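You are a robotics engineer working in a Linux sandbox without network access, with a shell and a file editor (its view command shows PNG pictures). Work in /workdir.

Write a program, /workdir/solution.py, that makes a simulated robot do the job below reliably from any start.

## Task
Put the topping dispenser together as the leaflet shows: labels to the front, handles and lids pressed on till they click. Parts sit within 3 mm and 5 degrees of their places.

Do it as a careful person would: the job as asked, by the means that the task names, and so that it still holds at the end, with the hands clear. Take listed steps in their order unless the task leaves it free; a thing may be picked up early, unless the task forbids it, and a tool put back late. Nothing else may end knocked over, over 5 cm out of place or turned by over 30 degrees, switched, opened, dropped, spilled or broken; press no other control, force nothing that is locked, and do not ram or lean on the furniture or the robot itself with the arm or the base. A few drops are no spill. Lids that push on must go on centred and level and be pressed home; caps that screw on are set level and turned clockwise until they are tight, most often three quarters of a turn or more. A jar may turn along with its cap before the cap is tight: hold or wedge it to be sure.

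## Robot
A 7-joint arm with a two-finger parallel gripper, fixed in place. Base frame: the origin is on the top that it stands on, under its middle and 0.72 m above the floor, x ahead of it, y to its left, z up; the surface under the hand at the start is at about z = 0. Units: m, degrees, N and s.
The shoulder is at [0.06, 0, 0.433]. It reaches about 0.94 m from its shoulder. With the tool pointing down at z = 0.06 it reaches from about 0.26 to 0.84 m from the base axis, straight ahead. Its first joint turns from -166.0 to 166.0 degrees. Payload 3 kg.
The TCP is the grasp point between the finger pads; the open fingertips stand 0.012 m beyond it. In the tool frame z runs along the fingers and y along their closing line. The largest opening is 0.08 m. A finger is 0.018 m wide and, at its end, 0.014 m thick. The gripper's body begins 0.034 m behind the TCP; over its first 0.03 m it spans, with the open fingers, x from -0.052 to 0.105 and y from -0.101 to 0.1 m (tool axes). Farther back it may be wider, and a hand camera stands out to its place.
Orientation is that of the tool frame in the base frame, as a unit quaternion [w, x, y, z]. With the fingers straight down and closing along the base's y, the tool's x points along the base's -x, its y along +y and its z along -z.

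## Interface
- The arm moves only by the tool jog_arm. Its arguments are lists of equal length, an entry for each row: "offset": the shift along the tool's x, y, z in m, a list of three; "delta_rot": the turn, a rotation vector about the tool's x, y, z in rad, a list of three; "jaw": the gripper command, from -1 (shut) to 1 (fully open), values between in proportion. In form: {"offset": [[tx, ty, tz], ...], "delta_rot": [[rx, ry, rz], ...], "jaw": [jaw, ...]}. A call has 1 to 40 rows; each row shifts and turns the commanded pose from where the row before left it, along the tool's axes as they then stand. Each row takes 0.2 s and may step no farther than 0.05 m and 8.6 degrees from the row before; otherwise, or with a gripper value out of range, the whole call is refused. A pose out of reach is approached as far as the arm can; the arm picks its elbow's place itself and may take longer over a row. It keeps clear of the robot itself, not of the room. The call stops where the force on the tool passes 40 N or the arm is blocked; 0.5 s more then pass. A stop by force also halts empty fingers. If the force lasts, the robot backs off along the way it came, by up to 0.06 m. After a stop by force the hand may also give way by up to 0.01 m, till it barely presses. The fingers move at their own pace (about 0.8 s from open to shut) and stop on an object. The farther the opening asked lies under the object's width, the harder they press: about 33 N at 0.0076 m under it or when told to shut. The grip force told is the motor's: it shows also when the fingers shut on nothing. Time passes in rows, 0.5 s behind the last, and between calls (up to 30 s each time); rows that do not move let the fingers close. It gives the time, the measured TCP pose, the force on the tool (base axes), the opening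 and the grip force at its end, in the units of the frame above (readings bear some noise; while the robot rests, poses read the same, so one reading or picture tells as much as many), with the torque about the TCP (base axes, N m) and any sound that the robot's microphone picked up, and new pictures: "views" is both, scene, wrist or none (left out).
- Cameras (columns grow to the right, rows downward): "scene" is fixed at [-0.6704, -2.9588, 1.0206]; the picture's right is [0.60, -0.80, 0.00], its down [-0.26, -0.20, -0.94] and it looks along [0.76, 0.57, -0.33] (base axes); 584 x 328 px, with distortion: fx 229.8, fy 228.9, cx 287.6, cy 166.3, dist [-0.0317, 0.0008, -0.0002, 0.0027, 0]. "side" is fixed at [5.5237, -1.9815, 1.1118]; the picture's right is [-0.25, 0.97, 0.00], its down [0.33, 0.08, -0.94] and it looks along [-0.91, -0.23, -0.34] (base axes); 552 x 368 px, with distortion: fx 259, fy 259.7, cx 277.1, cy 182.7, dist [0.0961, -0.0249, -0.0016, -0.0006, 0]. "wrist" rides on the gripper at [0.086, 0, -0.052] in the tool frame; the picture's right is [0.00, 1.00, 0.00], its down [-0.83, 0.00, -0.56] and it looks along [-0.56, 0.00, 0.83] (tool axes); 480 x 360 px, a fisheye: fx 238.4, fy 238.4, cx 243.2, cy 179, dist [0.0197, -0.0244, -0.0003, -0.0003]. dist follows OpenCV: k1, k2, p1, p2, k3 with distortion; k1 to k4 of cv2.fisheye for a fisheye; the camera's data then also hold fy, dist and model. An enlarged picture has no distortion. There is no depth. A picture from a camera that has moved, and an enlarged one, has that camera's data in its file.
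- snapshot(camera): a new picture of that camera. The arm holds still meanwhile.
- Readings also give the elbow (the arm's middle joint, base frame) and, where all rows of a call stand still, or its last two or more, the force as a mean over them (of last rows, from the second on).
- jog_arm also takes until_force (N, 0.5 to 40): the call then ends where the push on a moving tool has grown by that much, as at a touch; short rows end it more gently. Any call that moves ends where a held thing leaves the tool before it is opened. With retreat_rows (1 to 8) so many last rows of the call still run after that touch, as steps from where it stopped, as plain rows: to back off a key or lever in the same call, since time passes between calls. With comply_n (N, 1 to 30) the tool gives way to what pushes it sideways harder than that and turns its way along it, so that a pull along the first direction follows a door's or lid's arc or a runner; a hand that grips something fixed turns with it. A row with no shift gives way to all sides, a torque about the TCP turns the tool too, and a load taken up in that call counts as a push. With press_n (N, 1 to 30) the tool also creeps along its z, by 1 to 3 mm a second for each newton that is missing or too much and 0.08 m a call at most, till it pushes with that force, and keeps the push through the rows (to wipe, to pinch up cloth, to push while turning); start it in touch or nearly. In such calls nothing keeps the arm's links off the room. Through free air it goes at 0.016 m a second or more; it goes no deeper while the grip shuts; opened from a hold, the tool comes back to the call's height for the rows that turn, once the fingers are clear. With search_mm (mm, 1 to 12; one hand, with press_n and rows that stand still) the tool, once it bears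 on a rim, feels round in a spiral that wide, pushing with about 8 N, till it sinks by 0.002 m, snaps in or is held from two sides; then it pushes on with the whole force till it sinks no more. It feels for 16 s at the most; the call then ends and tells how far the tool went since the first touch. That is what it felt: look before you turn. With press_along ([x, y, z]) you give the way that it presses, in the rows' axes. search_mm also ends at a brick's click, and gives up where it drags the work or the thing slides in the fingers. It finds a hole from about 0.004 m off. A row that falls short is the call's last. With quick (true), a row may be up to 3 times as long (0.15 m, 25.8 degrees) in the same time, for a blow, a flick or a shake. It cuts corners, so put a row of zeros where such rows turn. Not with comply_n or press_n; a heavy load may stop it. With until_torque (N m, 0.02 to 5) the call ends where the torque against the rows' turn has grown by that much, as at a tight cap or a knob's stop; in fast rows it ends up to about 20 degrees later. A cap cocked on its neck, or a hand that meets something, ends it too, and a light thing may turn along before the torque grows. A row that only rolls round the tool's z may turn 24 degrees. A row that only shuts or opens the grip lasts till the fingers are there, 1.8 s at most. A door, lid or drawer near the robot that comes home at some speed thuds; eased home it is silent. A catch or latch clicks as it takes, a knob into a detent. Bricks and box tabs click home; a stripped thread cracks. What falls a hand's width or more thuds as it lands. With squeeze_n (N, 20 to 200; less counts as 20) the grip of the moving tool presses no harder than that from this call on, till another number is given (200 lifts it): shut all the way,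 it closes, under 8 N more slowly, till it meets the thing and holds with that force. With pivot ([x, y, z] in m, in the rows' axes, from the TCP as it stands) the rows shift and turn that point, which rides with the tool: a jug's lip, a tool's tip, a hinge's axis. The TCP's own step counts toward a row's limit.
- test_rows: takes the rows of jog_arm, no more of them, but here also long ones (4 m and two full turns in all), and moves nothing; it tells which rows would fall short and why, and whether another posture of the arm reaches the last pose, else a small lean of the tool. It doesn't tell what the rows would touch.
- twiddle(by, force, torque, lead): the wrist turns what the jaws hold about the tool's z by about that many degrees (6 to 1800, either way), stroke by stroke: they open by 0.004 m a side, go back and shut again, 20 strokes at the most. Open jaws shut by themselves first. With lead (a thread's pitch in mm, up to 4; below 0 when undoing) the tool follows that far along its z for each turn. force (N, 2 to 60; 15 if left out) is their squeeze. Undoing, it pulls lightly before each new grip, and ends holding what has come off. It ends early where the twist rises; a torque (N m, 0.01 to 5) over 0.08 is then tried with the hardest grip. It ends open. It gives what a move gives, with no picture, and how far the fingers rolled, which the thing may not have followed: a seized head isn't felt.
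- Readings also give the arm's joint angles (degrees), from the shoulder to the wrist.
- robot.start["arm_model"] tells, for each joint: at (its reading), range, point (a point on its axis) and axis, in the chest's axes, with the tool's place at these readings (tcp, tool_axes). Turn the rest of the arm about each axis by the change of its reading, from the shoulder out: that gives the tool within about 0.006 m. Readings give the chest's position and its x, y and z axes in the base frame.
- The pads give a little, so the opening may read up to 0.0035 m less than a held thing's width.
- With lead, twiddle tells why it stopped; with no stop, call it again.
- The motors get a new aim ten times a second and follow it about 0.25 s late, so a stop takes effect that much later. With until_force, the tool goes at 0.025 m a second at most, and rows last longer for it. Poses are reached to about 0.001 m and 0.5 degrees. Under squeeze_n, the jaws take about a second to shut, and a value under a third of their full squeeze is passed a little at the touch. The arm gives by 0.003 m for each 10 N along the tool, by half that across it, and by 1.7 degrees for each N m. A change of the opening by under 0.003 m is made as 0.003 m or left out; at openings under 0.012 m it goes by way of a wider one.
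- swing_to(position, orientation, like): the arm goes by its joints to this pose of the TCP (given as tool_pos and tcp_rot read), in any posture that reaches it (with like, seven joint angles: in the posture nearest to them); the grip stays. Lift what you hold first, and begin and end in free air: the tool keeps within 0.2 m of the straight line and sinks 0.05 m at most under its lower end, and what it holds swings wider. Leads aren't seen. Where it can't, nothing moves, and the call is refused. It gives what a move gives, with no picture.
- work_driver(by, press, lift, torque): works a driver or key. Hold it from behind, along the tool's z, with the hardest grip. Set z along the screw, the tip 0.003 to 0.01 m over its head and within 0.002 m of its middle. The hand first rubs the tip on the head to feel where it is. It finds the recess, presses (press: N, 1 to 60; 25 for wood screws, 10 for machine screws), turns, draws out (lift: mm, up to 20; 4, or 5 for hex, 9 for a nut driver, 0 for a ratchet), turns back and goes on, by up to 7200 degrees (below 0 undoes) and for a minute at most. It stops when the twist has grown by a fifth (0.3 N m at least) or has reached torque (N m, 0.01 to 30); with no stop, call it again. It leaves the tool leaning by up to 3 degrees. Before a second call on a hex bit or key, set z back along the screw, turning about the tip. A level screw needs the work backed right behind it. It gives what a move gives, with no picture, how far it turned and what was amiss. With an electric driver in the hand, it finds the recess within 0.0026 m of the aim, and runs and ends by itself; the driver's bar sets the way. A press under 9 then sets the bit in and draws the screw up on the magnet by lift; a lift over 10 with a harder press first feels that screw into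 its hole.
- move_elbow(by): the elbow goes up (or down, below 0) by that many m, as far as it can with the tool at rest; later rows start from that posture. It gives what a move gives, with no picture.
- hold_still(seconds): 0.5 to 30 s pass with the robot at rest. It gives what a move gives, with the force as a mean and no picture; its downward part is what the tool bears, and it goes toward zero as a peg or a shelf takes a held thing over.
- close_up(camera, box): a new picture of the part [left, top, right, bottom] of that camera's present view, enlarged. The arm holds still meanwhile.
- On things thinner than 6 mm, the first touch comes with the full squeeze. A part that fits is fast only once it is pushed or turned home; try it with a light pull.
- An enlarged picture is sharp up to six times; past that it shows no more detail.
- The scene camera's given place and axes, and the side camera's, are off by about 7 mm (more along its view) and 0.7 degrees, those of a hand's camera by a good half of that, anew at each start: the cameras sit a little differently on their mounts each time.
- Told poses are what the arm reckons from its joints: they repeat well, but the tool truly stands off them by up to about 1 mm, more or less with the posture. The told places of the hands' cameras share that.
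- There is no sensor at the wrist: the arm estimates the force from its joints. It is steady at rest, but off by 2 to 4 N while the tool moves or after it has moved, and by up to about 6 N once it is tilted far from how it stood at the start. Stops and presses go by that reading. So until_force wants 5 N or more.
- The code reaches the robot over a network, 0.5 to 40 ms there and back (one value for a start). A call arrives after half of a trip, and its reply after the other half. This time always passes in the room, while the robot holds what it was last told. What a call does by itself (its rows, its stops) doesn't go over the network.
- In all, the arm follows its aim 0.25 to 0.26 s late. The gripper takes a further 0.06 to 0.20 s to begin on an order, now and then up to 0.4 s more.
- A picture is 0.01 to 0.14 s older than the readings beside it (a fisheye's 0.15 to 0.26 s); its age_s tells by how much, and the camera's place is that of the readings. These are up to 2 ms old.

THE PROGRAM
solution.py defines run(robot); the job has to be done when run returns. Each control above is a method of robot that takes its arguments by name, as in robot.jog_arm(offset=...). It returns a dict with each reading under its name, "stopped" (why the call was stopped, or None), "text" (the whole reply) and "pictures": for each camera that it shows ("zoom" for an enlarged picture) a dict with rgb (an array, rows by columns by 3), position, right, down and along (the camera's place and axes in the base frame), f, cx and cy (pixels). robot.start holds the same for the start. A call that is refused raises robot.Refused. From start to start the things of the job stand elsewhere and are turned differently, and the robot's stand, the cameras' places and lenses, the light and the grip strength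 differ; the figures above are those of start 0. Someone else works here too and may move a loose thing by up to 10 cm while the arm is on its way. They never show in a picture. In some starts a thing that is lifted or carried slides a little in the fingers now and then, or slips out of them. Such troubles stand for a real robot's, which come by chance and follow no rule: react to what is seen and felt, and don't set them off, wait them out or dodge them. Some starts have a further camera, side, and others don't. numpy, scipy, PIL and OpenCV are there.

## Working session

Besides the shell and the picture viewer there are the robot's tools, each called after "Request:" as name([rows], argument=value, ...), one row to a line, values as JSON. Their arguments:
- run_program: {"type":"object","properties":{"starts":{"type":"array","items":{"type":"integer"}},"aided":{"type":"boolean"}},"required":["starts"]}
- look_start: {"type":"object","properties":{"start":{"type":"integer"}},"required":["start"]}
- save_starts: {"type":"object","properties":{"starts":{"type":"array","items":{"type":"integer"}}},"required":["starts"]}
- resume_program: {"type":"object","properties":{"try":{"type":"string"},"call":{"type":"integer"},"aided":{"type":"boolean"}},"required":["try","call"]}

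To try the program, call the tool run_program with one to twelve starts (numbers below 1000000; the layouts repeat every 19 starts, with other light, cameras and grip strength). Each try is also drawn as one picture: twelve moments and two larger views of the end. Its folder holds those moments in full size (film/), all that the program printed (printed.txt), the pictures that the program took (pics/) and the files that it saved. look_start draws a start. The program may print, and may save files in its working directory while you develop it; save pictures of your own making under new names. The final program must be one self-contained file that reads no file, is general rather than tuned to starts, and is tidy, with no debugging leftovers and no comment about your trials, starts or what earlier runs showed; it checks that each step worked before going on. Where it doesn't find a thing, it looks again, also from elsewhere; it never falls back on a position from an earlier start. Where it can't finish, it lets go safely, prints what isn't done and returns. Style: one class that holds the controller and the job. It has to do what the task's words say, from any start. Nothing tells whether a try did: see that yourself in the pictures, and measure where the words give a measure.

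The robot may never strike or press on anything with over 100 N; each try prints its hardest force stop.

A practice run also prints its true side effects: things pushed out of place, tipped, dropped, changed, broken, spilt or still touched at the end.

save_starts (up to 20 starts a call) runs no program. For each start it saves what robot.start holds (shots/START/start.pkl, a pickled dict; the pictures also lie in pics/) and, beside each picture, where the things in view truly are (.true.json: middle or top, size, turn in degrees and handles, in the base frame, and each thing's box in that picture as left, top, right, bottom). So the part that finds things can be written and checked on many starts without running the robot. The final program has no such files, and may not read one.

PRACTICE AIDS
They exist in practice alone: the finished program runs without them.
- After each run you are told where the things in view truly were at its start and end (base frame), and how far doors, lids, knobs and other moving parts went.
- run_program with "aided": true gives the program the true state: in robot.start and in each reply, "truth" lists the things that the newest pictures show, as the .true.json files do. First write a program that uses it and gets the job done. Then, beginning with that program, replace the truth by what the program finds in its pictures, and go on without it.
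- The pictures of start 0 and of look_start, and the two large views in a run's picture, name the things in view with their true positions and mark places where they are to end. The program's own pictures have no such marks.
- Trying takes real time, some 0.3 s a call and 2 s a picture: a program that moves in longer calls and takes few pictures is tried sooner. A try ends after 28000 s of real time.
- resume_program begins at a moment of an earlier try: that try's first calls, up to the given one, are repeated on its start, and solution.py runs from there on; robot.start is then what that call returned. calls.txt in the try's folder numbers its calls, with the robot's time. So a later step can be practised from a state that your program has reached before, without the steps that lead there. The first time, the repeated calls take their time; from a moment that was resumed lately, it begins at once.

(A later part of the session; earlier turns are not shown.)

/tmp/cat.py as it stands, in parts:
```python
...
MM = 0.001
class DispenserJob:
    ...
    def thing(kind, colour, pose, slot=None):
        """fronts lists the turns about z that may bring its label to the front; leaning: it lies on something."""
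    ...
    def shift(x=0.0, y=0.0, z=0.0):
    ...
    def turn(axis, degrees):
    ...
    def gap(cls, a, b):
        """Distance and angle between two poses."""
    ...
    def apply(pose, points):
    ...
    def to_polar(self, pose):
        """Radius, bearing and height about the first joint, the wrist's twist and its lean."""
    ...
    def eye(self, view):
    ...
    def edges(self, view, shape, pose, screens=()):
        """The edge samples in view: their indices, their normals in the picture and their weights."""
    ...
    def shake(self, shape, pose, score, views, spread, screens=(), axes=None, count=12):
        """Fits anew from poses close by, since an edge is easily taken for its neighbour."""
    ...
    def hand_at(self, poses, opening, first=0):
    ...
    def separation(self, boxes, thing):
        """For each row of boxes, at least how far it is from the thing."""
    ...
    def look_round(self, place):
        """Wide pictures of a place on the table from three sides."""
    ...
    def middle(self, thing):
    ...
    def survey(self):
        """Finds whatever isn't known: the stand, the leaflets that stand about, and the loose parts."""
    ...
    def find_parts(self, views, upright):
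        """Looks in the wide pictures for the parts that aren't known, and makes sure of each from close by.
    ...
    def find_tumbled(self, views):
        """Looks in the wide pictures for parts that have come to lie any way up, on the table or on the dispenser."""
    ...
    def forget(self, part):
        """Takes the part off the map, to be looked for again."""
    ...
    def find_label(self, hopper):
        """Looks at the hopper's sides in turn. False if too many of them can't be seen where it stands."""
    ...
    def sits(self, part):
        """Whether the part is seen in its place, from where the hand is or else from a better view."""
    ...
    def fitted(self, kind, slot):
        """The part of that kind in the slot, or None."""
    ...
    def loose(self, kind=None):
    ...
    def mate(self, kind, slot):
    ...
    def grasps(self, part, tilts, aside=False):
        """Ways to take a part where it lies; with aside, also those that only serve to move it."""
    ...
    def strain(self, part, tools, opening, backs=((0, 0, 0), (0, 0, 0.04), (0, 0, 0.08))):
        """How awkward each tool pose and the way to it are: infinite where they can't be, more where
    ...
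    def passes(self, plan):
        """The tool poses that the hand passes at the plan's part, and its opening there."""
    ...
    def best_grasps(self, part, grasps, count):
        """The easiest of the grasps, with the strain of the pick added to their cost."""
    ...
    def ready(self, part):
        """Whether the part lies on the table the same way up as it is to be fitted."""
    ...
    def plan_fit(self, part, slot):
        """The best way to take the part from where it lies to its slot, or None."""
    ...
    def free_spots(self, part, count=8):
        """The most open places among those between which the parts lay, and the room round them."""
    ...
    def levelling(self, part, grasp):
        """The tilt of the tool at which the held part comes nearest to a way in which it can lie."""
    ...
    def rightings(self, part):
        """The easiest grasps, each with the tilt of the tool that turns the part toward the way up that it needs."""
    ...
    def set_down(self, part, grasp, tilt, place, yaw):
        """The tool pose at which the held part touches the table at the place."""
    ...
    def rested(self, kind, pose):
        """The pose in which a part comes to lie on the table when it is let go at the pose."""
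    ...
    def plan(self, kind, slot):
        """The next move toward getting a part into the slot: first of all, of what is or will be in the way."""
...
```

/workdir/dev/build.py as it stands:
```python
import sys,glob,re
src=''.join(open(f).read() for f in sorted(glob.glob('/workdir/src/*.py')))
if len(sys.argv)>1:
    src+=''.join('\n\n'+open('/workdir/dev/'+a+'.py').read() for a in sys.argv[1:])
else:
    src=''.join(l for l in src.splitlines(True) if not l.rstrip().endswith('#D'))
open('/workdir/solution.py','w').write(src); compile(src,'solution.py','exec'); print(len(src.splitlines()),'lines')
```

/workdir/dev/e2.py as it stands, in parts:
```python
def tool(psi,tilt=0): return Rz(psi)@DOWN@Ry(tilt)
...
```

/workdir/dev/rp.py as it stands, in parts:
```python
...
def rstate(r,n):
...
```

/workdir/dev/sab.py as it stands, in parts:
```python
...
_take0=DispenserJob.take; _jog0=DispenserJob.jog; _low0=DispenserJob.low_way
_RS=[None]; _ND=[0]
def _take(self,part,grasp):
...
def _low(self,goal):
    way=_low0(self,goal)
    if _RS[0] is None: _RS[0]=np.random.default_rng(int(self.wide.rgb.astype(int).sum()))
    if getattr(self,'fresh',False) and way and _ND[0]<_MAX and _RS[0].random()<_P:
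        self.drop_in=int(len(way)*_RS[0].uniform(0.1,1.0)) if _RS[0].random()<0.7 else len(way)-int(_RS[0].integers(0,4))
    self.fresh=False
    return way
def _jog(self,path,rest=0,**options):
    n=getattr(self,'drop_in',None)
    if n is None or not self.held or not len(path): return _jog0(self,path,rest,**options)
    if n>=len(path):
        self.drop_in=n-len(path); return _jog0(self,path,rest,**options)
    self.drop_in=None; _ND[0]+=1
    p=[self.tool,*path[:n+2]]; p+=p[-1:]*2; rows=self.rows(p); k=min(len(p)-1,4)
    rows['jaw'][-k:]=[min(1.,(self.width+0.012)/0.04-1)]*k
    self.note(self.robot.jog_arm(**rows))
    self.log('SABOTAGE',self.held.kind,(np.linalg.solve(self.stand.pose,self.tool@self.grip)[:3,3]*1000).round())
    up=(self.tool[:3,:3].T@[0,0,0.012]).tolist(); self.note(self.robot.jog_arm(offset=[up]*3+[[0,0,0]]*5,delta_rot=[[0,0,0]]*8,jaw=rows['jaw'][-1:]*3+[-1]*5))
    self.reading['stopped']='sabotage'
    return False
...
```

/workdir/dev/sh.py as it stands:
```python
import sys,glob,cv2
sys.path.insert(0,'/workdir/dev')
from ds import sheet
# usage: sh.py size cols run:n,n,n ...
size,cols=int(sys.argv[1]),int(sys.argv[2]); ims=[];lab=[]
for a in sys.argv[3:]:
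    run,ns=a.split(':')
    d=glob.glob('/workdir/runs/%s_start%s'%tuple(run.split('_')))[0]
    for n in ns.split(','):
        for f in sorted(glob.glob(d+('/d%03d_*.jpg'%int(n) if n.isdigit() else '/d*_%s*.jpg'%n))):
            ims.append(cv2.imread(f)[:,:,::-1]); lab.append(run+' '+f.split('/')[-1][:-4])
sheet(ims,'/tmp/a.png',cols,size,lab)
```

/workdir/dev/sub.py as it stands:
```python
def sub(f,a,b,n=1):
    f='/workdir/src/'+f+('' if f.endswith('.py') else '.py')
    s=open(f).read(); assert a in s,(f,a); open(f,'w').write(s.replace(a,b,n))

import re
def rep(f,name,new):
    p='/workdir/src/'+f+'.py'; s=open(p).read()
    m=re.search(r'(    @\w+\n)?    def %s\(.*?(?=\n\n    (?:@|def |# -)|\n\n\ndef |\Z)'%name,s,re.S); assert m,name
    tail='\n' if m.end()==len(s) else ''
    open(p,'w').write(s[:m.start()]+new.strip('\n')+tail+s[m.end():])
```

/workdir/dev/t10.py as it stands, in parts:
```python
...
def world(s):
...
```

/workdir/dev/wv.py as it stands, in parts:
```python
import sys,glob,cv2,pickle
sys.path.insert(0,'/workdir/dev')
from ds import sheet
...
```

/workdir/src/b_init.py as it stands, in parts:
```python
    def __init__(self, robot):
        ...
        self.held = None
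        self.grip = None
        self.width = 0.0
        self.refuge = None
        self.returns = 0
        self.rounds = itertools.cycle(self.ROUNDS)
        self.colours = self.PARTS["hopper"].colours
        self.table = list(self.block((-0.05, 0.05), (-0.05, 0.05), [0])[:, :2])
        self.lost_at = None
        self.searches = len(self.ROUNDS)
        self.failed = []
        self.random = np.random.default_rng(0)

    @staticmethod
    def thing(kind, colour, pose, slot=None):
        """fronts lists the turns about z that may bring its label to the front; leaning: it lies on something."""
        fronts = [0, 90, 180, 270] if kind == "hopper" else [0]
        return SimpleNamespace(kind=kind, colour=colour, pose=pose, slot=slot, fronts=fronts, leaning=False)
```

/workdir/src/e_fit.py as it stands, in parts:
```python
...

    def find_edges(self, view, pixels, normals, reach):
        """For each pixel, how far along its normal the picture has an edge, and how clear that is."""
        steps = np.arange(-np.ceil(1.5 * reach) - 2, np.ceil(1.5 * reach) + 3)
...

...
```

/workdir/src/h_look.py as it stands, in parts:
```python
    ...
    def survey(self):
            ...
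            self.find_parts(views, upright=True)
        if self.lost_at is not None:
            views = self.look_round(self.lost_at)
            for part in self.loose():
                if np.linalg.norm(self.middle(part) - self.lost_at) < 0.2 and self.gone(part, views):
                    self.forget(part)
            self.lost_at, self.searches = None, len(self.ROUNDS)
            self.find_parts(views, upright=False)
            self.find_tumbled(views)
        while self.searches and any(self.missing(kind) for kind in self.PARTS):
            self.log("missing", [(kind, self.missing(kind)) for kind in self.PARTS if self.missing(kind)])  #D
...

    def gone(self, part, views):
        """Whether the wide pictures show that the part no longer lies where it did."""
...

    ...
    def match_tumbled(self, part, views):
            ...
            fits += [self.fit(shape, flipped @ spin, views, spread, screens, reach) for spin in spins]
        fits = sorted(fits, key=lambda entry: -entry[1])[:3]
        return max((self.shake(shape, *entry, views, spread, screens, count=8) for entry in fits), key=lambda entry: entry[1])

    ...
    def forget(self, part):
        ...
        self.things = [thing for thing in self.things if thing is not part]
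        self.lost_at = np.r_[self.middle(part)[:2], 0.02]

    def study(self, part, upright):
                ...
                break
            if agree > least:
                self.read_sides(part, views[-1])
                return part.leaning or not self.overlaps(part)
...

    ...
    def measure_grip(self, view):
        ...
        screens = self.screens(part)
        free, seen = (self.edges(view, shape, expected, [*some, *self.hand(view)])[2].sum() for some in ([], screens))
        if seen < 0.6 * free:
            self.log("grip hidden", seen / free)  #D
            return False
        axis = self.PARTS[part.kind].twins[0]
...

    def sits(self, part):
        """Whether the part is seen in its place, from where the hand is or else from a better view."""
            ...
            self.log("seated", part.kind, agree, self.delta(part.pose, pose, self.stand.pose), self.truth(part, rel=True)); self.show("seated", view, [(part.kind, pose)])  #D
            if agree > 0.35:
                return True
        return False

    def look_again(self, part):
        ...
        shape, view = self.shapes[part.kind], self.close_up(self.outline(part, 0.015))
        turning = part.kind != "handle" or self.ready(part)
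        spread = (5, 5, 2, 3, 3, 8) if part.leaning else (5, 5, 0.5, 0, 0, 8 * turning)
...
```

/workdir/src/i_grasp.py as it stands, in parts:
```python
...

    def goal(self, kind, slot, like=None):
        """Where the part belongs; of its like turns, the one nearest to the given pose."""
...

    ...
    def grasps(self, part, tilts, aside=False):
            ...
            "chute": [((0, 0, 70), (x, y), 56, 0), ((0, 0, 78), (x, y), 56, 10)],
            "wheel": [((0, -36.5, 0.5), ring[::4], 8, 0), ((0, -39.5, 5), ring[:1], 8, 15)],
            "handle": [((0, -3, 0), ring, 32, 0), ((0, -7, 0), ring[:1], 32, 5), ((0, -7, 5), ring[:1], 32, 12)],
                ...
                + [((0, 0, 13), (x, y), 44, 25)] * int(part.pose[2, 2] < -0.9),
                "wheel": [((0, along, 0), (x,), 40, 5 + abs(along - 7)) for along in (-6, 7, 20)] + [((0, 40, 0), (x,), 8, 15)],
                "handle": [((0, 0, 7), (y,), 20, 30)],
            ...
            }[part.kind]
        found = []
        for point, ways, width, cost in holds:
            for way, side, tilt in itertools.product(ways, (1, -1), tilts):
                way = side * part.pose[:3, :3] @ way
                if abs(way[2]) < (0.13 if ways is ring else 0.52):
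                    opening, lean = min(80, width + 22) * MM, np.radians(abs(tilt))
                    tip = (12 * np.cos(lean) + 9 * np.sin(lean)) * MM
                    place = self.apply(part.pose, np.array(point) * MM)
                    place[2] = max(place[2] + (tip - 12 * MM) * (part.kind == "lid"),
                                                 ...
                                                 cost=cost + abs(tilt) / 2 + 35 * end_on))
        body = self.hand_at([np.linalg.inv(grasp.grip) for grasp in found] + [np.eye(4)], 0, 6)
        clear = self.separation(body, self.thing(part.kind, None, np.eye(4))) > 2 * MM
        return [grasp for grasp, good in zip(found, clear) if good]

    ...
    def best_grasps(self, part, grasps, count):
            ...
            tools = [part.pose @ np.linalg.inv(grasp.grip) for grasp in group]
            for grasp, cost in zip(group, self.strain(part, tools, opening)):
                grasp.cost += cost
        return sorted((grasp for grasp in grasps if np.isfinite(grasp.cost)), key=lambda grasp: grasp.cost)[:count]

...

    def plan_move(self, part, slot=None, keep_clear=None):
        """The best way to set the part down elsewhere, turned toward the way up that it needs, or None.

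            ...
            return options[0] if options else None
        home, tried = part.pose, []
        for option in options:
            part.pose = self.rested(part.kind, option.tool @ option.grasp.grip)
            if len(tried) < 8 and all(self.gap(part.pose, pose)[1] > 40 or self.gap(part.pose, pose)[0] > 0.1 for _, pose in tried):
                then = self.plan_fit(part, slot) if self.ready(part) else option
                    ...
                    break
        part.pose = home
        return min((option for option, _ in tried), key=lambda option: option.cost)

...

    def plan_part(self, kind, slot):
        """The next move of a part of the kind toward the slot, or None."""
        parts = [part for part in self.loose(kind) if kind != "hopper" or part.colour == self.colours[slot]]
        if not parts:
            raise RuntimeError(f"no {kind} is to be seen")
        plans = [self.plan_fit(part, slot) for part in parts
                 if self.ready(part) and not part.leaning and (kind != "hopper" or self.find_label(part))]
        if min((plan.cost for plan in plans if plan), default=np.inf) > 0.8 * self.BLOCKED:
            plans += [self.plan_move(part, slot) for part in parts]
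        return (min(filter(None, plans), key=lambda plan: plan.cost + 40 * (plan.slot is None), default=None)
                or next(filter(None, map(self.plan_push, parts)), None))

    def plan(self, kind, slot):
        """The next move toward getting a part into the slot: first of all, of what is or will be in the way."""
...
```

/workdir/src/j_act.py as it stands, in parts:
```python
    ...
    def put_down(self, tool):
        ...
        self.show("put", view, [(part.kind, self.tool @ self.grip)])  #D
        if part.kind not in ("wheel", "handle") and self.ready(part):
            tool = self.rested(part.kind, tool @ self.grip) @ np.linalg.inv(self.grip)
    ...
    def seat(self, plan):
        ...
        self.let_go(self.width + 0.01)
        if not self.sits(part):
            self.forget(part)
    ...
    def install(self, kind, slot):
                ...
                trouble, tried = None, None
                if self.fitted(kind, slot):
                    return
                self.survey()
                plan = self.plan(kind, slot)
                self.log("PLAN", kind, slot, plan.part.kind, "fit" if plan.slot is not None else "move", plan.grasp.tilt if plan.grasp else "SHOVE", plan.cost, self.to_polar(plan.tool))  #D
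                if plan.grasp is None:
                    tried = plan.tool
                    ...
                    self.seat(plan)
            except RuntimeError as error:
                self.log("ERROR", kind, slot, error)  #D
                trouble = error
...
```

```bash
cd /workdir && for k in chute wheel handle hopper lid; do echo $k $(grep -h "seated $k" runs/029*/log.txt runs/031*/log.txt | awk '{print $5}' | sort -n | cut -c1-4); done; grep -h "seated wheel" runs/031*/log.txt | cut -c6-150
```

```text
chute 0.80 0.82 0.83 0.83 0.84 0.84 0.84 0.85 0.85 0.85 0.85 0.86 0.86 0.86 0.86 0.86 0.87 0.87 0.87 0.88 0.88 0.89 0.90 0.91 0.94 0.95 0.95
wheel 0.51 0.54 0.55 0.58 0.58 0.58 0.60 0.62 0.62 0.63 0.64 0.65 0.65 0.68 0.69 0.71 0.72 0.73 0.73 0.73 0.76 0.76 0.76 0.76
handle 0.60 0.63 0.64 0.65 0.67 0.67 0.71 0.72 0.72 0.73 0.73 0.74 0.74 0.77 0.77 0.77 0.77 0.78 0.78 0.78 0.79 0.8 0.80 0.84
hopper 0.83 0.83 0.85 0.85 0.86 0.87 0.88 0.88 0.89 0.89 0.89 0.89 0.9 0.90 0.91 0.91 0.91 0.91 0.91 0.92 0.93 0.94 0.94
lid 0.81 0.82 0.85 0.86 0.88 0.88 0.88 0.88 0.9 0.9 0.9 0.90 0.90 0.90 0.90 0.91 0.91 0.91 0.92 0.93 0.94 0.95
 825 seated wheel 0.731 [-0.5 -0.4 0.5 -0.7 27.70 0.7] T[1.60 0.8 0] y-0.8 t90 rel[49.90 -3.70 130.00] 1
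 988 seated wheel 0.735 [0.3 0.7 0.5 0.8 10.80 0.1] T[0.6 0.2 -0.2] y-0.3 t90 rel[-50.40 -3.50 130.00] 1
 380 seated wheel 0.546 [-0.3 -0.1 0.4 0.6 49.40 0.3] T[-0 0.5 -0.5] y0.1 t90 rel[-49.90 -4.40 130.00] 0
 480 seated wheel 0.653 [-0.3 -1.40 0.9 0.2 49.40 -0] T[-1.10 -0 -0.8] y-0.1 t90 rel[50.40 -5.40 130.00] 0
 533 seated wheel 0.588 [0.6 -0.8 1.10 -0.7 3.00 -0.1] T[0.7 -1.80 -0.2] y0.1 t90 rel[50.50 -5.20 130.00] 0
 588 seated wheel 0.736 [0.7 0.1 0.2 0.3 10.90 0.2] T[1.50 -1.30 0.3] y0.2 t90 rel[-49.30 -4.60 130.00] 0
 806 seated wheel 0.552 [-0.5 0.2 0.9 -0.7 49.60 -0.2] T[-0.3 0.7 -0.5] y-0.0 t90 rel[-49.80 -5.60 130.00] 0
 914 seated wheel 0.647 [0.5 -0.6 -0.3 0.6 4.70 -0.1] T[0.7 -0.1 -0.5] y0.2 t90 rel[50.80 -4.40 130.00] 0
```

```bash
cd /workdir && for s in 26 33; do grep -B16 "can't get down" runs/031_start$s/log.txt | grep "^ *[0-9]* *[0-9]* " | cut -c6-260; done; grep "cramped" runs/031_start29/log.txt | cut -c1-200 | tail -2;  grep "PLAN" runs/031_start29/log.txt | cut -c6-200 | head -8
```

```text
 825 seated wheel 0.731 [-0.5 -0.4 0.5 -0.7 27.70 0.7] T[1.60 0.8 0] y-0.8 t90 rel[49.90 -3.70 130.00] 1
 825    pic 60
 825 PLAN wheel 0 wheel move 20 121.94 [0.491 25.58 0.018 -55.58 0 20.00]
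 834 look wheel 0.836 [0.2 0.8 0.6 0 0 -0.1] T[0.3 0.3 0.2] y-0.6 t90
 834    pic 61
 838   * None stopped in row 16: the force on the tool changed by as much as was asked; the commanded po [0.9 2.10 0.8]
 838 unsettled [-0.5 -0.3 10.80 0 0.1 0.1] [-29.20 42.20 22.10 139.80 14.60 10.80 45.70] [0.9 2.10 0.8] clock: 837.5
 838 ERROR wheel 0 the hand can't get down to the wheel
 806 seated wheel 0.552 [-0.5 0.2 0.9 -0.7 49.60 -0.2] T[-0.3 0.7 -0.5] y-0.0 t90 rel[-49.80 -5.60 130.00] 0
 806    pic 51
 806 PLAN wheel 1 wheel move -10 130.11 [0.498 36.51 0.018 143.49 0 -10.00]
 814 look wheel 0.779 [0 -0 -0.7 0 0 -0] T[1.00 -0.1 -0.8] y0.4 t90
 814    pic 52
 818   * None stopped in row 16: the force on the tool changed by as much as was asked; the commanded po [0.8 0.3 2.40]
 818 unsettled [0.5 -0.1 12.00 0.4 0 -0] [33.60 51.70 10.00 111.50 4.60 11.70 -62.50] [0.8 0.3 2.40] clock: 817.7
 818 ERROR wheel 1 the hand can't get down to the wheel
 624  430 cramped ((handle 22.19 23.20) (handle 21.67 21.67) (chute 20.80 21.84) (chute 5.57 15.41))
 683  472 cramped ((handle 42.07 42.07) (handle 15.92 21.67) (chute 20.80 21.84))
  96 PLAN chute 0 chute fit 10 9.95 [0.312 30.86 0.147 62.81 0 10.00]
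 160 PLAN chute 0 chute fit 10 5.55 [0.312 30.86 0.147 -27.19 0 10.00]
 254 PLAN chute 0 chute fit 10 22.19 [0.312 30.86 0.155 -27.19 -0 10.00]
 328 PLAN chute 0 chute fit 10 22.02 [0.312 30.86 0.155 -27.19 0 10.00]
 430 PLAN chute 0 chute move 10 42.44 [0.345 3.84 0.071 86.16 0 8.00]
 472 PLAN chute 0 chute fit 10 6.53 [0.312 30.86 0.147 62.81 0 10.00]
 518 PLAN chute 1 chute move 0 87.01 [0.528 54.03 0.028 65.97 0 0]
 554 PLAN chute 1 chute move 0 78.56 [0.528 54.03 0.028 65.97 0 0]
```

```bash
cd /workdir && cat > dev/t56.py <<'EOF'
from rp import *
r=sys.argv[1]; j,v,d=rstate(r,int(sys.argv[2])); kind=sys.argv[3]; slot=int(sys.argv[4])
j.held=None
j0=rstate(r,int(sys.argv[5]) if len(sys.argv)>5 else 14)[0]
j.table+=[j0.middle(t)[:2] for t in j0.loose()]+[j.middle(t)[:2] for t in j.loose()]+list(j.apply(j.stand.pose,j.shapes['stand'].corners)[:,:2])
for part in j.loose(kind):
    print(part.pose[2,:3].round(2),j.middle(part),[(g.tilt,t,round(g.cost)) for g,t in j.rightings(part)] if not j.ready(part) else '')
    for n in range(4):
        t0=time.time(); p=j.plan(kind,slot); print(p.part.kind,p.slot,p.grasp and p.grasp.tilt,round(p.cost),j.to_polar(p.tool),'%.1fs'%(time.time()-t0))
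        if p.slot is not None: break
        p.part.pose=j.rested(p.part.kind,p.tool@p.grasp.grip) if p.grasp else j.shift(*p.way)@p.part.pose; p.part.leaning=False
EOF
grep -A2 " 654 look" runs/031_start29/log.txt | grep pic; export OMP_NUM_THREADS=1; python3 dev/t56.py 031_29 $(grep -A2 " 654 look" runs/031_start29/log.txt | grep pic | awk '{print $NF}') chute 1
```

```text
 926  654    pic 44
[ 0.  1. -0.] [0.37 0.42 0.03] []
chute None 0 79 [ 0.53 54.03  0.03 65.97  0.    0.  ] 0.6s
chute None 0 79 [ 0.53 54.03  0.03 65.97  0.    0.  ] 0.6s
chute None 0 79 [ 0.53 54.03  0.03 65.97  0.    0.  ] 0.6s
chute None 0 79 [ 0.53 54.03  0.03 65.97  0.    0.  ] 0.6s
```

```bash
cd /workdir && cat > /tmp/e4.py <<'EOF'
import sys; sys.path.insert(0,'/workdir/dev')
from sub import *
rep('i_grasp','plan_move','''
    def plan_move(self, part, slot=None, keep_clear=None, righting=False):
        """The best way to set the part down elsewhere, or None; with righting, turned toward the way up that it needs.

        With slot, it is to be easy to go on from there; with keep_clear, out of the way of that plan.
        """
        pairs = self.rightings(part) if righting else [
            (grasp, self.levelling(part, grasp)) for grasp in self.best_grasps(part, self.grasps(part, range(-40, 61, 10), True), 6)]
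        options = [SimpleNamespace(part=part, grasp=grasp, tool=self.set_down(part, grasp, tilt, spot[:2], yaw), slot=None,
                                   cost=grasp.cost + 400 * max(0, 0.14 - room) + 60 * np.linalg.norm(spot - part.pose[:3, 3]))
                   for (grasp, tilt), (spot, room), yaw in itertools.product(pairs, self.free_spots(part), range(0, 360, 30))]
        if not options:
            return None
        costs = self.strain(part, [option.tool for option in options], max(grasp.opening for grasp, _ in pairs))
        if keep_clear is not None:
            hand = self.hand_at(*self.passes(keep_clear))
            for index in np.flatnonzero(np.isfinite(costs)):
                placed = self.thing(part.kind, None, options[index].tool @ options[index].grasp.grip)
                costs[index] += self.BLOCKED * (self.separation(hand, placed).min() < 0.015)
        for option, cost in zip(options, costs):
            option.cost += cost if cost < self.BLOCKED else np.inf
        options = sorted((option for option in options if np.isfinite(option.cost)), key=lambda option: option.cost)
        if slot is None or not options:
            return options[0] if options else None
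        home, tried = part.pose, []
        for option in options:
            part.pose = self.rested(part.kind, option.tool @ option.grasp.grip)
            if len(tried) < 8 and not any(np.less(self.gap(part.pose, pose), (0.1, 40)).all() for _, pose in tried):
                then = self.prospect(part, slot)
                option.cost += then + self.BLOCKED * self.turns_left(part)
                tried.append((option, part.pose))
                if then < 70:
                    break
        part.pose = home
        return min((option for option, _ in tried), key=lambda option: option.cost)

    def prospect(self, part, slot):
        """How awkward the part's next step toward the slot is."""
        steps = [self.plan_fit(part, slot)] if self.ready(part) else [grasp for grasp, _ in self.rightings(part)]
        return min((step.cost for step in steps if step), default=10 * self.BLOCKED)
''')
rep('i_grasp','ready','''
    @staticmethod
    def turns_left(part):
        """How many quarter turns bring the part the same way up as it is to be fitted."""
        if part.kind in ("wheel", "handle"):
            return int(abs(part.pose[2, 1]) > 0.3)
        return int(part.pose[2, 2] < 0.9) + int(part.pose[2, 2] < -0.4)

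    def ready(self, part):
        return not (part.leaning or self.turns_left(part))
''')
rep('i_grasp','plan_part','''
    def plan_part(self, kind, slot):
        """The next move of a part of the kind toward the slot, or None."""
        parts = [part for part in self.loose(kind) if kind != "hopper" or part.colour == self.colours[slot]]
        if not parts:
            raise RuntimeError(f"no {kind} is to be seen")
        plans = [self.plan_fit(part, slot) for part in parts if self.ready(part) and (kind != "hopper" or self.find_label(part))]
        if min((plan.cost for plan in plans if plan), default=np.inf) > 0.8 * self.BLOCKED:
            plans += [self.plan_move(part, slot, righting=righting) for part in parts
                      for righting in {False, self.turns_left(part) > 0}]
        return (min(filter(None, plans), key=lambda plan: plan.cost + 40 * (plan.slot is None), default=None)
                or next(filter(None, map(self.plan_push, parts)), None))
''')
sub('i_grasp','''            part.pose = self.rested(part.kind, option.tool @ option.grasp.grip)
            if len(tried)''','''            part.pose, part.leaning = self.rested(part.kind, option.tool @ option.grasp.grip), False
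            if len(tried)''')
sub('i_grasp','''        home, tried = part.pose, []
''','''        home, tried = (part.pose, part.leaning), []
''')
sub('i_grasp','''        part.pose = home
''','''        part.pose, part.leaning = home
''')
sub('i_grasp','''[((0, 40, 0), (x,), 8, 15)]''','''[((0, 42.5, 0), (x,), 8, 20)]''')
sub('i_grasp','''        found = []
        for point, ways, width, cost in holds:
            for way, side, tilt in itertools.product(ways, (1, -1), tilts):
                way = side * part.pose[:3, :3] @ way
                if abs(way[2]) < (0.13 if ways is ring else 0.52):
                    opening, lean = min(80, width + 22) * MM, np.radians(abs(tilt))
''','''        found = []
        for point, ways, width, cost in holds:
            opening = min(80, width + 22) * MM
            for way, side, tilt in itertools.product(ways, (1, -1), tilts):
                way = side * part.pose[:3, :3] @ way
                if abs(way[2]) < (0.13 if ways is ring else 0.52):
                    lean = np.radians(abs(tilt))
''')
sub('i_grasp','''        body = self.hand_at([np.linalg.inv(grasp.grip) for grasp in found] + [np.eye(4)], 0, 6)
        clear = self.separation(body, self.thing(part.kind, None, np.eye(4))) > 2 * MM
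        return [grasp for grasp, good in zip(found, clear) if good]''','''        return found''')
sub('i_grasp','''            for grasp, cost in zip(group, self.strain(part, tools, opening)):
                grasp.cost += cost
''','''            clear = self.separation(self.hand_at(tools, opening), part) > 1.5 * MM
            for grasp, cost in zip(group, np.where(clear, self.strain(part, tools, opening), np.inf)):
                grasp.cost += cost
''')
sub('h_look','''part.kind != "handle" or self.ready(part)''','''part.kind != "handle" or not self.turns_left(part)''')
sub('j_act','''        if part.kind not in ("wheel", "handle") and self.ready(part):''','''        if part.kind not in ("wheel", "handle") and (tool @ self.grip)[2, 2] > 0.95:''')
EOF
python3 /tmp/e4.py; export OMP_NUM_THREADS=1; python3 dev/t56.py 031_29 44 chute 1; (python3 dev/t41.py 0 1 2 3 4 5 6 7 8 9 > /tmp/o1 2>&1 &  python3 dev/t41.py 10 11 12 13 14 15 16 17 18 > /tmp/o2 2>&1; wait); cat /tmp/o1 /tmp/o2 | sed 's/ f[0-9]//g; s/ h[0-9]*//g'
```

```text
[ 0.  1. -0.] [0.37 0.42 0.03] []
chute None 10 201 [  0.55  52.47   0.03 157.53   0.    10.  ] 0.7s
chute None -25 46 [  0.53  53.64   0.07 -53.64   0.    65.  ] 1.3s
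chute 1 10 9 [ 0.37 44.95  0.15 48.76 -0.   10.  ] 0.2s
0 CH|CH|mv-wh c103|WH|mv-wh c87|WH|mv-ha c126|HA|mv-ha c119|HA|HO c65|HO|LI|LI 34s 0.3
1 CH|CH|WH c66|mv-ho|WH|mv-ha c126|HA|mv-ha c108|HA|HO|HO|LI|LI 26s 0.2
2 CH|CH|WH|mv-wh c75|WH|mv-ha c152|HA c65|mv-ha c130|HA|HO|HO|LI|LI 27s 0.3
3 CH|CH|WH|mv-ho|WH|mv-ha c104|HA|mv-ha c109|HA|HO|HO|LI|LI 26s 0.6
4 CH|CH|WH|mv-wh c108|WH|mv-ha c136|HA|mv-ho|mv-ha c106|HA|HO|HO|LI|LI 29s 0.6
5 CH|CH|WH c65|mv-wh c130|WH c60|mv-ha c116|HA|mv-ha c111|HA|HO|HO|LI|LI 27s 1.9
6 mv-ho c98|CH|CH|WH c76|mv-wh c95|WH|mv-ha c154|HA FLOWN c79|mv-ha c122|HA|HO|HO|LI|LI 39s 0.3
7 CH|CH|WH c63|mv-ho|WH|mv-ha c124|HA|mv-ha c119|HA|HO|HO|LI|LI 29s 0.3
8 CH|CH|WH c86|mv-wh c116|WH c67|mv-ha c102|HA|mv-ha c98|HA|HO|HO|LI|LI 25s 0.8
9 CH|CH|WH|WH|mv-ha c120|HA|mv-ha c127|HA|HO|HO|LI|LI 24s 0.3
10 CH|CH|WH|WH|mv-ha c111|HA|mv-ha c135|HA|HO|HO|LI|LI 24s 0.2
11 CH|CH|WH|mv-ho|WH|mv-ha c102|HA|mv-ha c112|HA|HO|HO|LI|LI 26s 0.5
12 CH|CH|WH|WH|mv-ha c120|HA|mv-ha c120|HA|HO|HO|LI|LI 25s 1.7
13 CH|CH|WH|WH|mv-ha c117|HA|mv-ha c129|HA|HO|HO|LI|LI 24s 0.3
14 CH|CH|mv-wh c106|WH|mv-ho|WH|mv-ha c105|HA|mv-ha c123|HA|HO|HO|LI|LI 32s 0.3
15 CH|CH|mv-wh c75|WH|mv-wh c78|WH|mv-ha c111|HA|mv-ha c115|HA|HO|HO|LI|LI 28s 0.2
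16 CH|CH c62|WH|WH|mv-ha c121|HA|mv-ha c122|HA|HO|HO|LI|LI 23s 0.4
17 CH|CH|WH|mv-ho|WH|mv-ha c108|HA|mv-ha c120|HA|HO|HO|LI|LI 26s 0.3
18 CH|CH|WH c151|WH c156|mv-ha c213|mv-ha c212|mv-ha c212|mv-ha c212|mv-ha c212|mv-ha c212|LOOPandle|mv-ha c142|HA c62|HO|HO|LI|LI 74s 0.6
```

```bash
cd /workdir && cat > /tmp/e5.py <<'EOF'
import sys; sys.path.insert(0,'/workdir/dev')
from sub import *
sub('i_grasp','''            plans += [self.plan_move(part, slot, righting=righting) for part in parts
                      for righting in {False, self.turns_left(part) > 0}]
''','''            plans += [self.plan_regrasp(part, slot) for part in parts]
''')
sub('i_grasp','''    def plan_part(self, kind, slot):''','''    def plan_regrasp(self, part, slot):
        """The best move after which the part is easier to fit, or None."""
        righting = self.plan_move(part, slot, righting=True) if self.turns_left(part) else None
        if righting and righting.grasp.cost < self.BLOCKED:
            return righting
        plain = self.plan_move(part, slot)
        return plain if not righting or plain and max(plain.grasp.cost, plain.then) < self.BLOCKED else righting

    def plan_part(self, kind, slot):''')
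sub('i_grasp','''                then = self.prospect(part, slot)
                option.cost += then + self.BLOCKED * self.turns_left(part)
                tried.append((option, part.pose))
                if then < 70:''','''                option.then = self.prospect(part, slot)
                option.cost += option.then + self.BLOCKED * self.turns_left(part)
                tried.append((option, part.pose))
                if option.then < 70:''')
EOF
python3 /tmp/e5.py; export OMP_NUM_THREADS=1; python3 dev/t56.py 031_29 44 chute 1 & python3 dev/t41.py 18 | sed 's/ f[0-9]//g; s/ h[0-9]*//g'; wait; grep -A1 "tumbled 0.931" -B7 runs/031_start37/log.txt | cut -c6-100; grep -B4 "313 tumbled\|385 tumbled" runs/031_start37/log.txt | cut -c6-100
```

```text
[ 0.  1. -0.] [0.37 0.42 0.03] []
chute None 10 201 [  0.55  52.47   0.03 157.53   0.    10.  ] 0.7s
chute None -25 46 [  0.53  53.64   0.07 -53.64   0.    65.  ] 0.5s
chute 1 10 9 [ 0.37 44.95  0.15 48.76 -0.   10.  ] 0.2s
18 CH|CH|WH c151|WH c156|mv-ha c231|HA c160|mv-ha c142|HA c62|HO|HO|LI|LI 42s 0.5
 544    pic 43
 544    pic 44
 544 tumbled 0.385 3
 544 not found tumbled wheel 0.258 [0.243 0.246 0.138] T[7.20 -1.70 8.30] y179.6 t90
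 567    pic 45
 567    pic 46
 567    pic 47
 567 tumbled 0.931 3
 567 found tumbled wheel 0.252 [0.203 0.277 0.039] T[-33.10 29.20 -91.40] y123.8 t90
   0    pic wide 11
 313    pic 25
 313    pic 26
 313    pic 27
 313 tumbled 0.314 3

   0    pic wide 16
 385    pic 31
 385    pic 32
 385    pic 33
 385 tumbled 0.425 3
```

```bash
cd /workdir && python3 dev/sh.py 330 3 031_37:31,32,33,45,46,47
```

```text
(no output)
```

View /tmp/a.png

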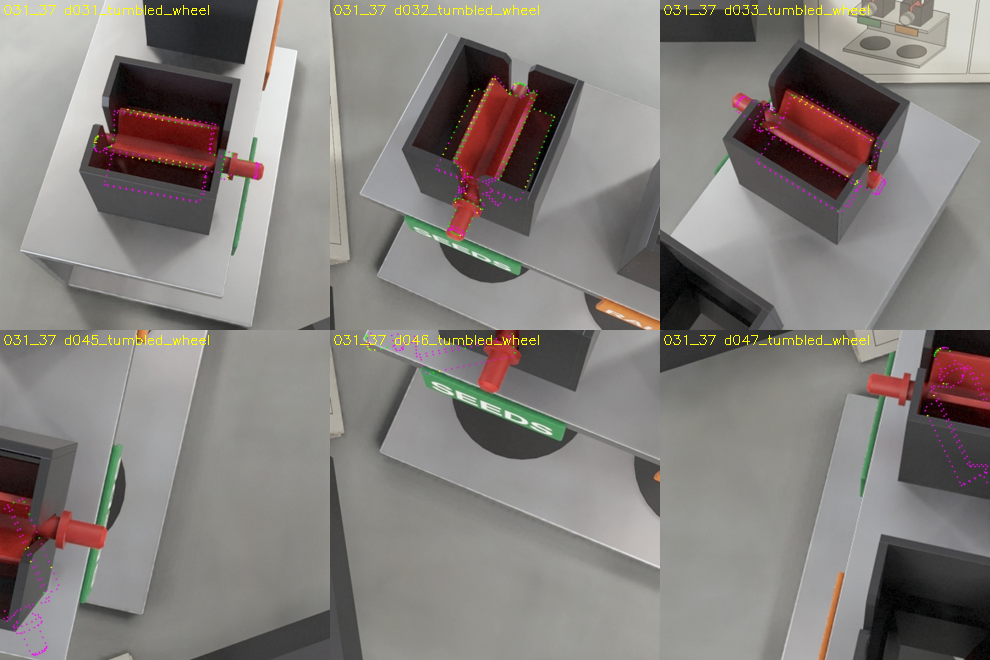

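```bash
cd /workdir && cat > /tmp/e6.py <<'EOF'
import sys; sys.path.insert(0,'/workdir/dev')
from sub import *
sub('h_look','''        if self.lost_at is not None:
            views = self.look_round(self.lost_at)
            for part in self.loose():
                if np.linalg.norm(self.middle(part) - self.lost_at) < 0.2 and self.gone(part, views):
                    self.forget(part)
            self.lost_at, self.searches = None, len(self.ROUNDS)
            self.find_parts(views, upright=False)
            self.find_tumbled(views)
''','''        if self.lost and not self.fell_in(self.lost):
            place = np.r_[self.middle(self.lost)[:2], 0.02]
            views = self.look_round(place)
            for part in self.loose():
                if np.linalg.norm(self.middle(part) - place) < 0.2 and self.gone(part, views):
                    self.forget(part)
            self.lost, self.searches = None, len(self.ROUNDS)
            self.find_parts(views, upright=False)
            self.find_tumbled(views)
''')
sub('h_look','''    def gone(self, part, views):''','''    def fell_in(self, part):
        """Whether a part that was lost over a free slot, and needs no click, is seen to have fallen into it."""
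        for slot in (0, 1) if part.kind in ("chute", "wheel", "hopper") else ():
            if self.mate(part.kind, slot) and not self.fitted(part.kind, slot) and self.belongs(part, slot):
                seated = self.thing(part.kind, part.colour, self.goal(part.kind, slot, part.pose), slot)
                offset = seated.pose[:3, 3] - part.pose[:3, 3]
                if np.linalg.norm(offset[:2]) < 0.025 and offset[2] < 0.01 and self.sits(seated, 0.47):
                    self.things.append(seated)
                    self.lost = None
                    self.log("FELL IN", part.kind)  #D
        return self.lost is None

    def gone(self, part, views):''')
sub('h_look','''        self.lost_at = np.r_[self.middle(part)[:2], 0.02]
''','''        self.lost = part
''')
sub('b_init','self.lost_at = None','self.lost = None')
sub('h_look','def sits(self, part):','def sits(self, part, least):')
sub('h_look','''            if agree > 0.35:
                return True''','''            if agree > least:
                return True''')
sub('j_act','self.sits(part):','self.sits(part, 0.35):')
sub('i_grasp','''    def goal(self, kind, slot, like=None):''','''    def belongs(self, part, slot):
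        return part.kind != "hopper" or part.colour == self.colours[slot]

    def goal(self, kind, slot, like=None):''')
sub('i_grasp','''if kind != "hopper" or part.colour == self.colours[slot]]''','''if self.belongs(part, slot)]''')
sub('j_act','''                if self.fitted(kind, slot):
                    return
                self.survey()
''','''                self.survey()
                if self.fitted(kind, slot):
                    return
''')
sub('h_look','''        fits = sorted(fits, key=lambda entry: -entry[1])[:3]
        return max((self.shake(shape, *entry, views, spread, screens, count=8) for entry in fits), key=lambda entry: entry[1])''',
'''        fits = [self.shake(shape, *entry, views, spread, screens, count=8) for entry in sorted(fits, key=lambda entry: -entry[1])[:3]]
        return max(((pose, agree * min(1, 2.5 * self.in_sight(shape, pose, views, screens))) for pose, agree in fits),
                   key=lambda entry: entry[1])''')
sub('h_look','''        free, seen = (self.edges(view, shape, expected, [*some, *self.hand(view)])[2].sum() for some in ([], screens))
        if seen < 0.6 * free:
            self.log("grip hidden", seen / free)  #D
''','''        if self.in_sight(shape, expected, [view], screens) < 0.6:
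            self.log("grip hidden")  #D
''')
sub('e_fit','''    def find_edges(self''','''    def in_sight(self, shape, pose, views, screens):
        """The share of the shape's edges in the views that the screens leave to be seen."""
        free, seen = (sum(self.edges(view, shape, pose, [*some, *self.hand(view)])[2].sum() for view in views)
                      for some in ([], screens))
        return seen / max(free, 1e-9)

    def find_edges(self''')
EOF
python3 /tmp/e6.py; cat > dev/t57.py <<'EOF'
from t10 import *
for s in [int(a) for a in sys.argv[1:]] or D:
    j=world(s); j.things=[t for t in j.things if t.pose[2,3]>-0.5]; out=[]
    j.table+=[j.middle(t)[:2] for t in j.loose()]+list(j.apply(j.stand.pose,j.shapes['stand'].corners)[:,:2])
    for k in j.PARTS:
        for slot in (0,1):
            part=[p for p in j.loose(k) if j.belongs(p,slot)][0]; g=j.goal(k,slot); part.leaning=True; o=''
            for P in (g,j.shift(z=0.012)@g@j.turn('x',20),j.shift(z=0.012)@g@j.turn('x',-20),j.shift(z=0.015)@g@j.turn('y',25)):
                part.pose=P; p=j.plan_move(part); o+='+' if p else '-'
            out.append(k[:2]+o); part.pose=g; part.slot=slot; part.leaning=False
    print(s,' '.join(out),flush=True)
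EOF
export OMP_NUM_THREADS=1; python3 dev/t57.py 18 0 1 2 & python3 dev/t57.py 6 7 9 14; wait
```

```text
6 ch++++ ch++++ wh+++- wh+++- ha++++ ha++++ ho++++ ho++++ li++++ li++++
18 ch++++ ch++++ wh+++- wh++++ ha++++ ha++++ ho++++ ho++++ li++++ li++++
7 ch++++ ch++++ wh++++ wh+++- ha++++ ha++++ ho++++ ho++++ li++++ li++++
0 ch++++ ch++++ wh++++ wh+++- ha++++ ha++++ ho++++ ho++++ li++++ li++++
1 ch++++ ch++++ wh++++ wh++++ ha++++ ha++++ ho++++ ho++++ li++++ li++++
9 ch++++ ch++++ wh+++- wh++++ ha++++ ha++++ ho++++ ho++++ li++++ li++++
2 ch++++ ch++++ wh+++- wh++++ ha++++ ha++++ ho++++ ho++++ li++++ li++++
14 ch++++ ch++++ wh++++ wh++++ ha++++ ha++++ ho++++ ho++++ li++++ li++++
```

```bash
cd /workdir && cat > /tmp/e7.py <<'EOF'
import sys; sys.path.insert(0,'/workdir/dev')
from sub import *
sub('i_grasp','ring[::4]','ring')
sub('i_grasp','raise RuntimeError(f"no {kind} is to be seen")','raise LookupError(f"no {kind} is to be seen")')
sub('j_act','''        except RuntimeError as error:
            print("Stopped:", error)''','''        except (LookupError, RuntimeError) as error:
            print("Stopped:", error)''')
s=open('dev/sab.py').read()
s=s.replace("and _ND[0]<_MAX and","and self.held.kind not in _DONE and").replace("_ND[0]+=1","_DONE.add(self.held.kind)").replace("_RS=[None]; _ND=[0]","_RS=[None]; _DONE=set()").replace("_P=0.4;","_P=0.55;")
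open('dev/sab.py','w').write(s)
EOF
python3 /tmp/e7.py; python3 dev/build.py dbg sab
```

```text
2167 lines
```

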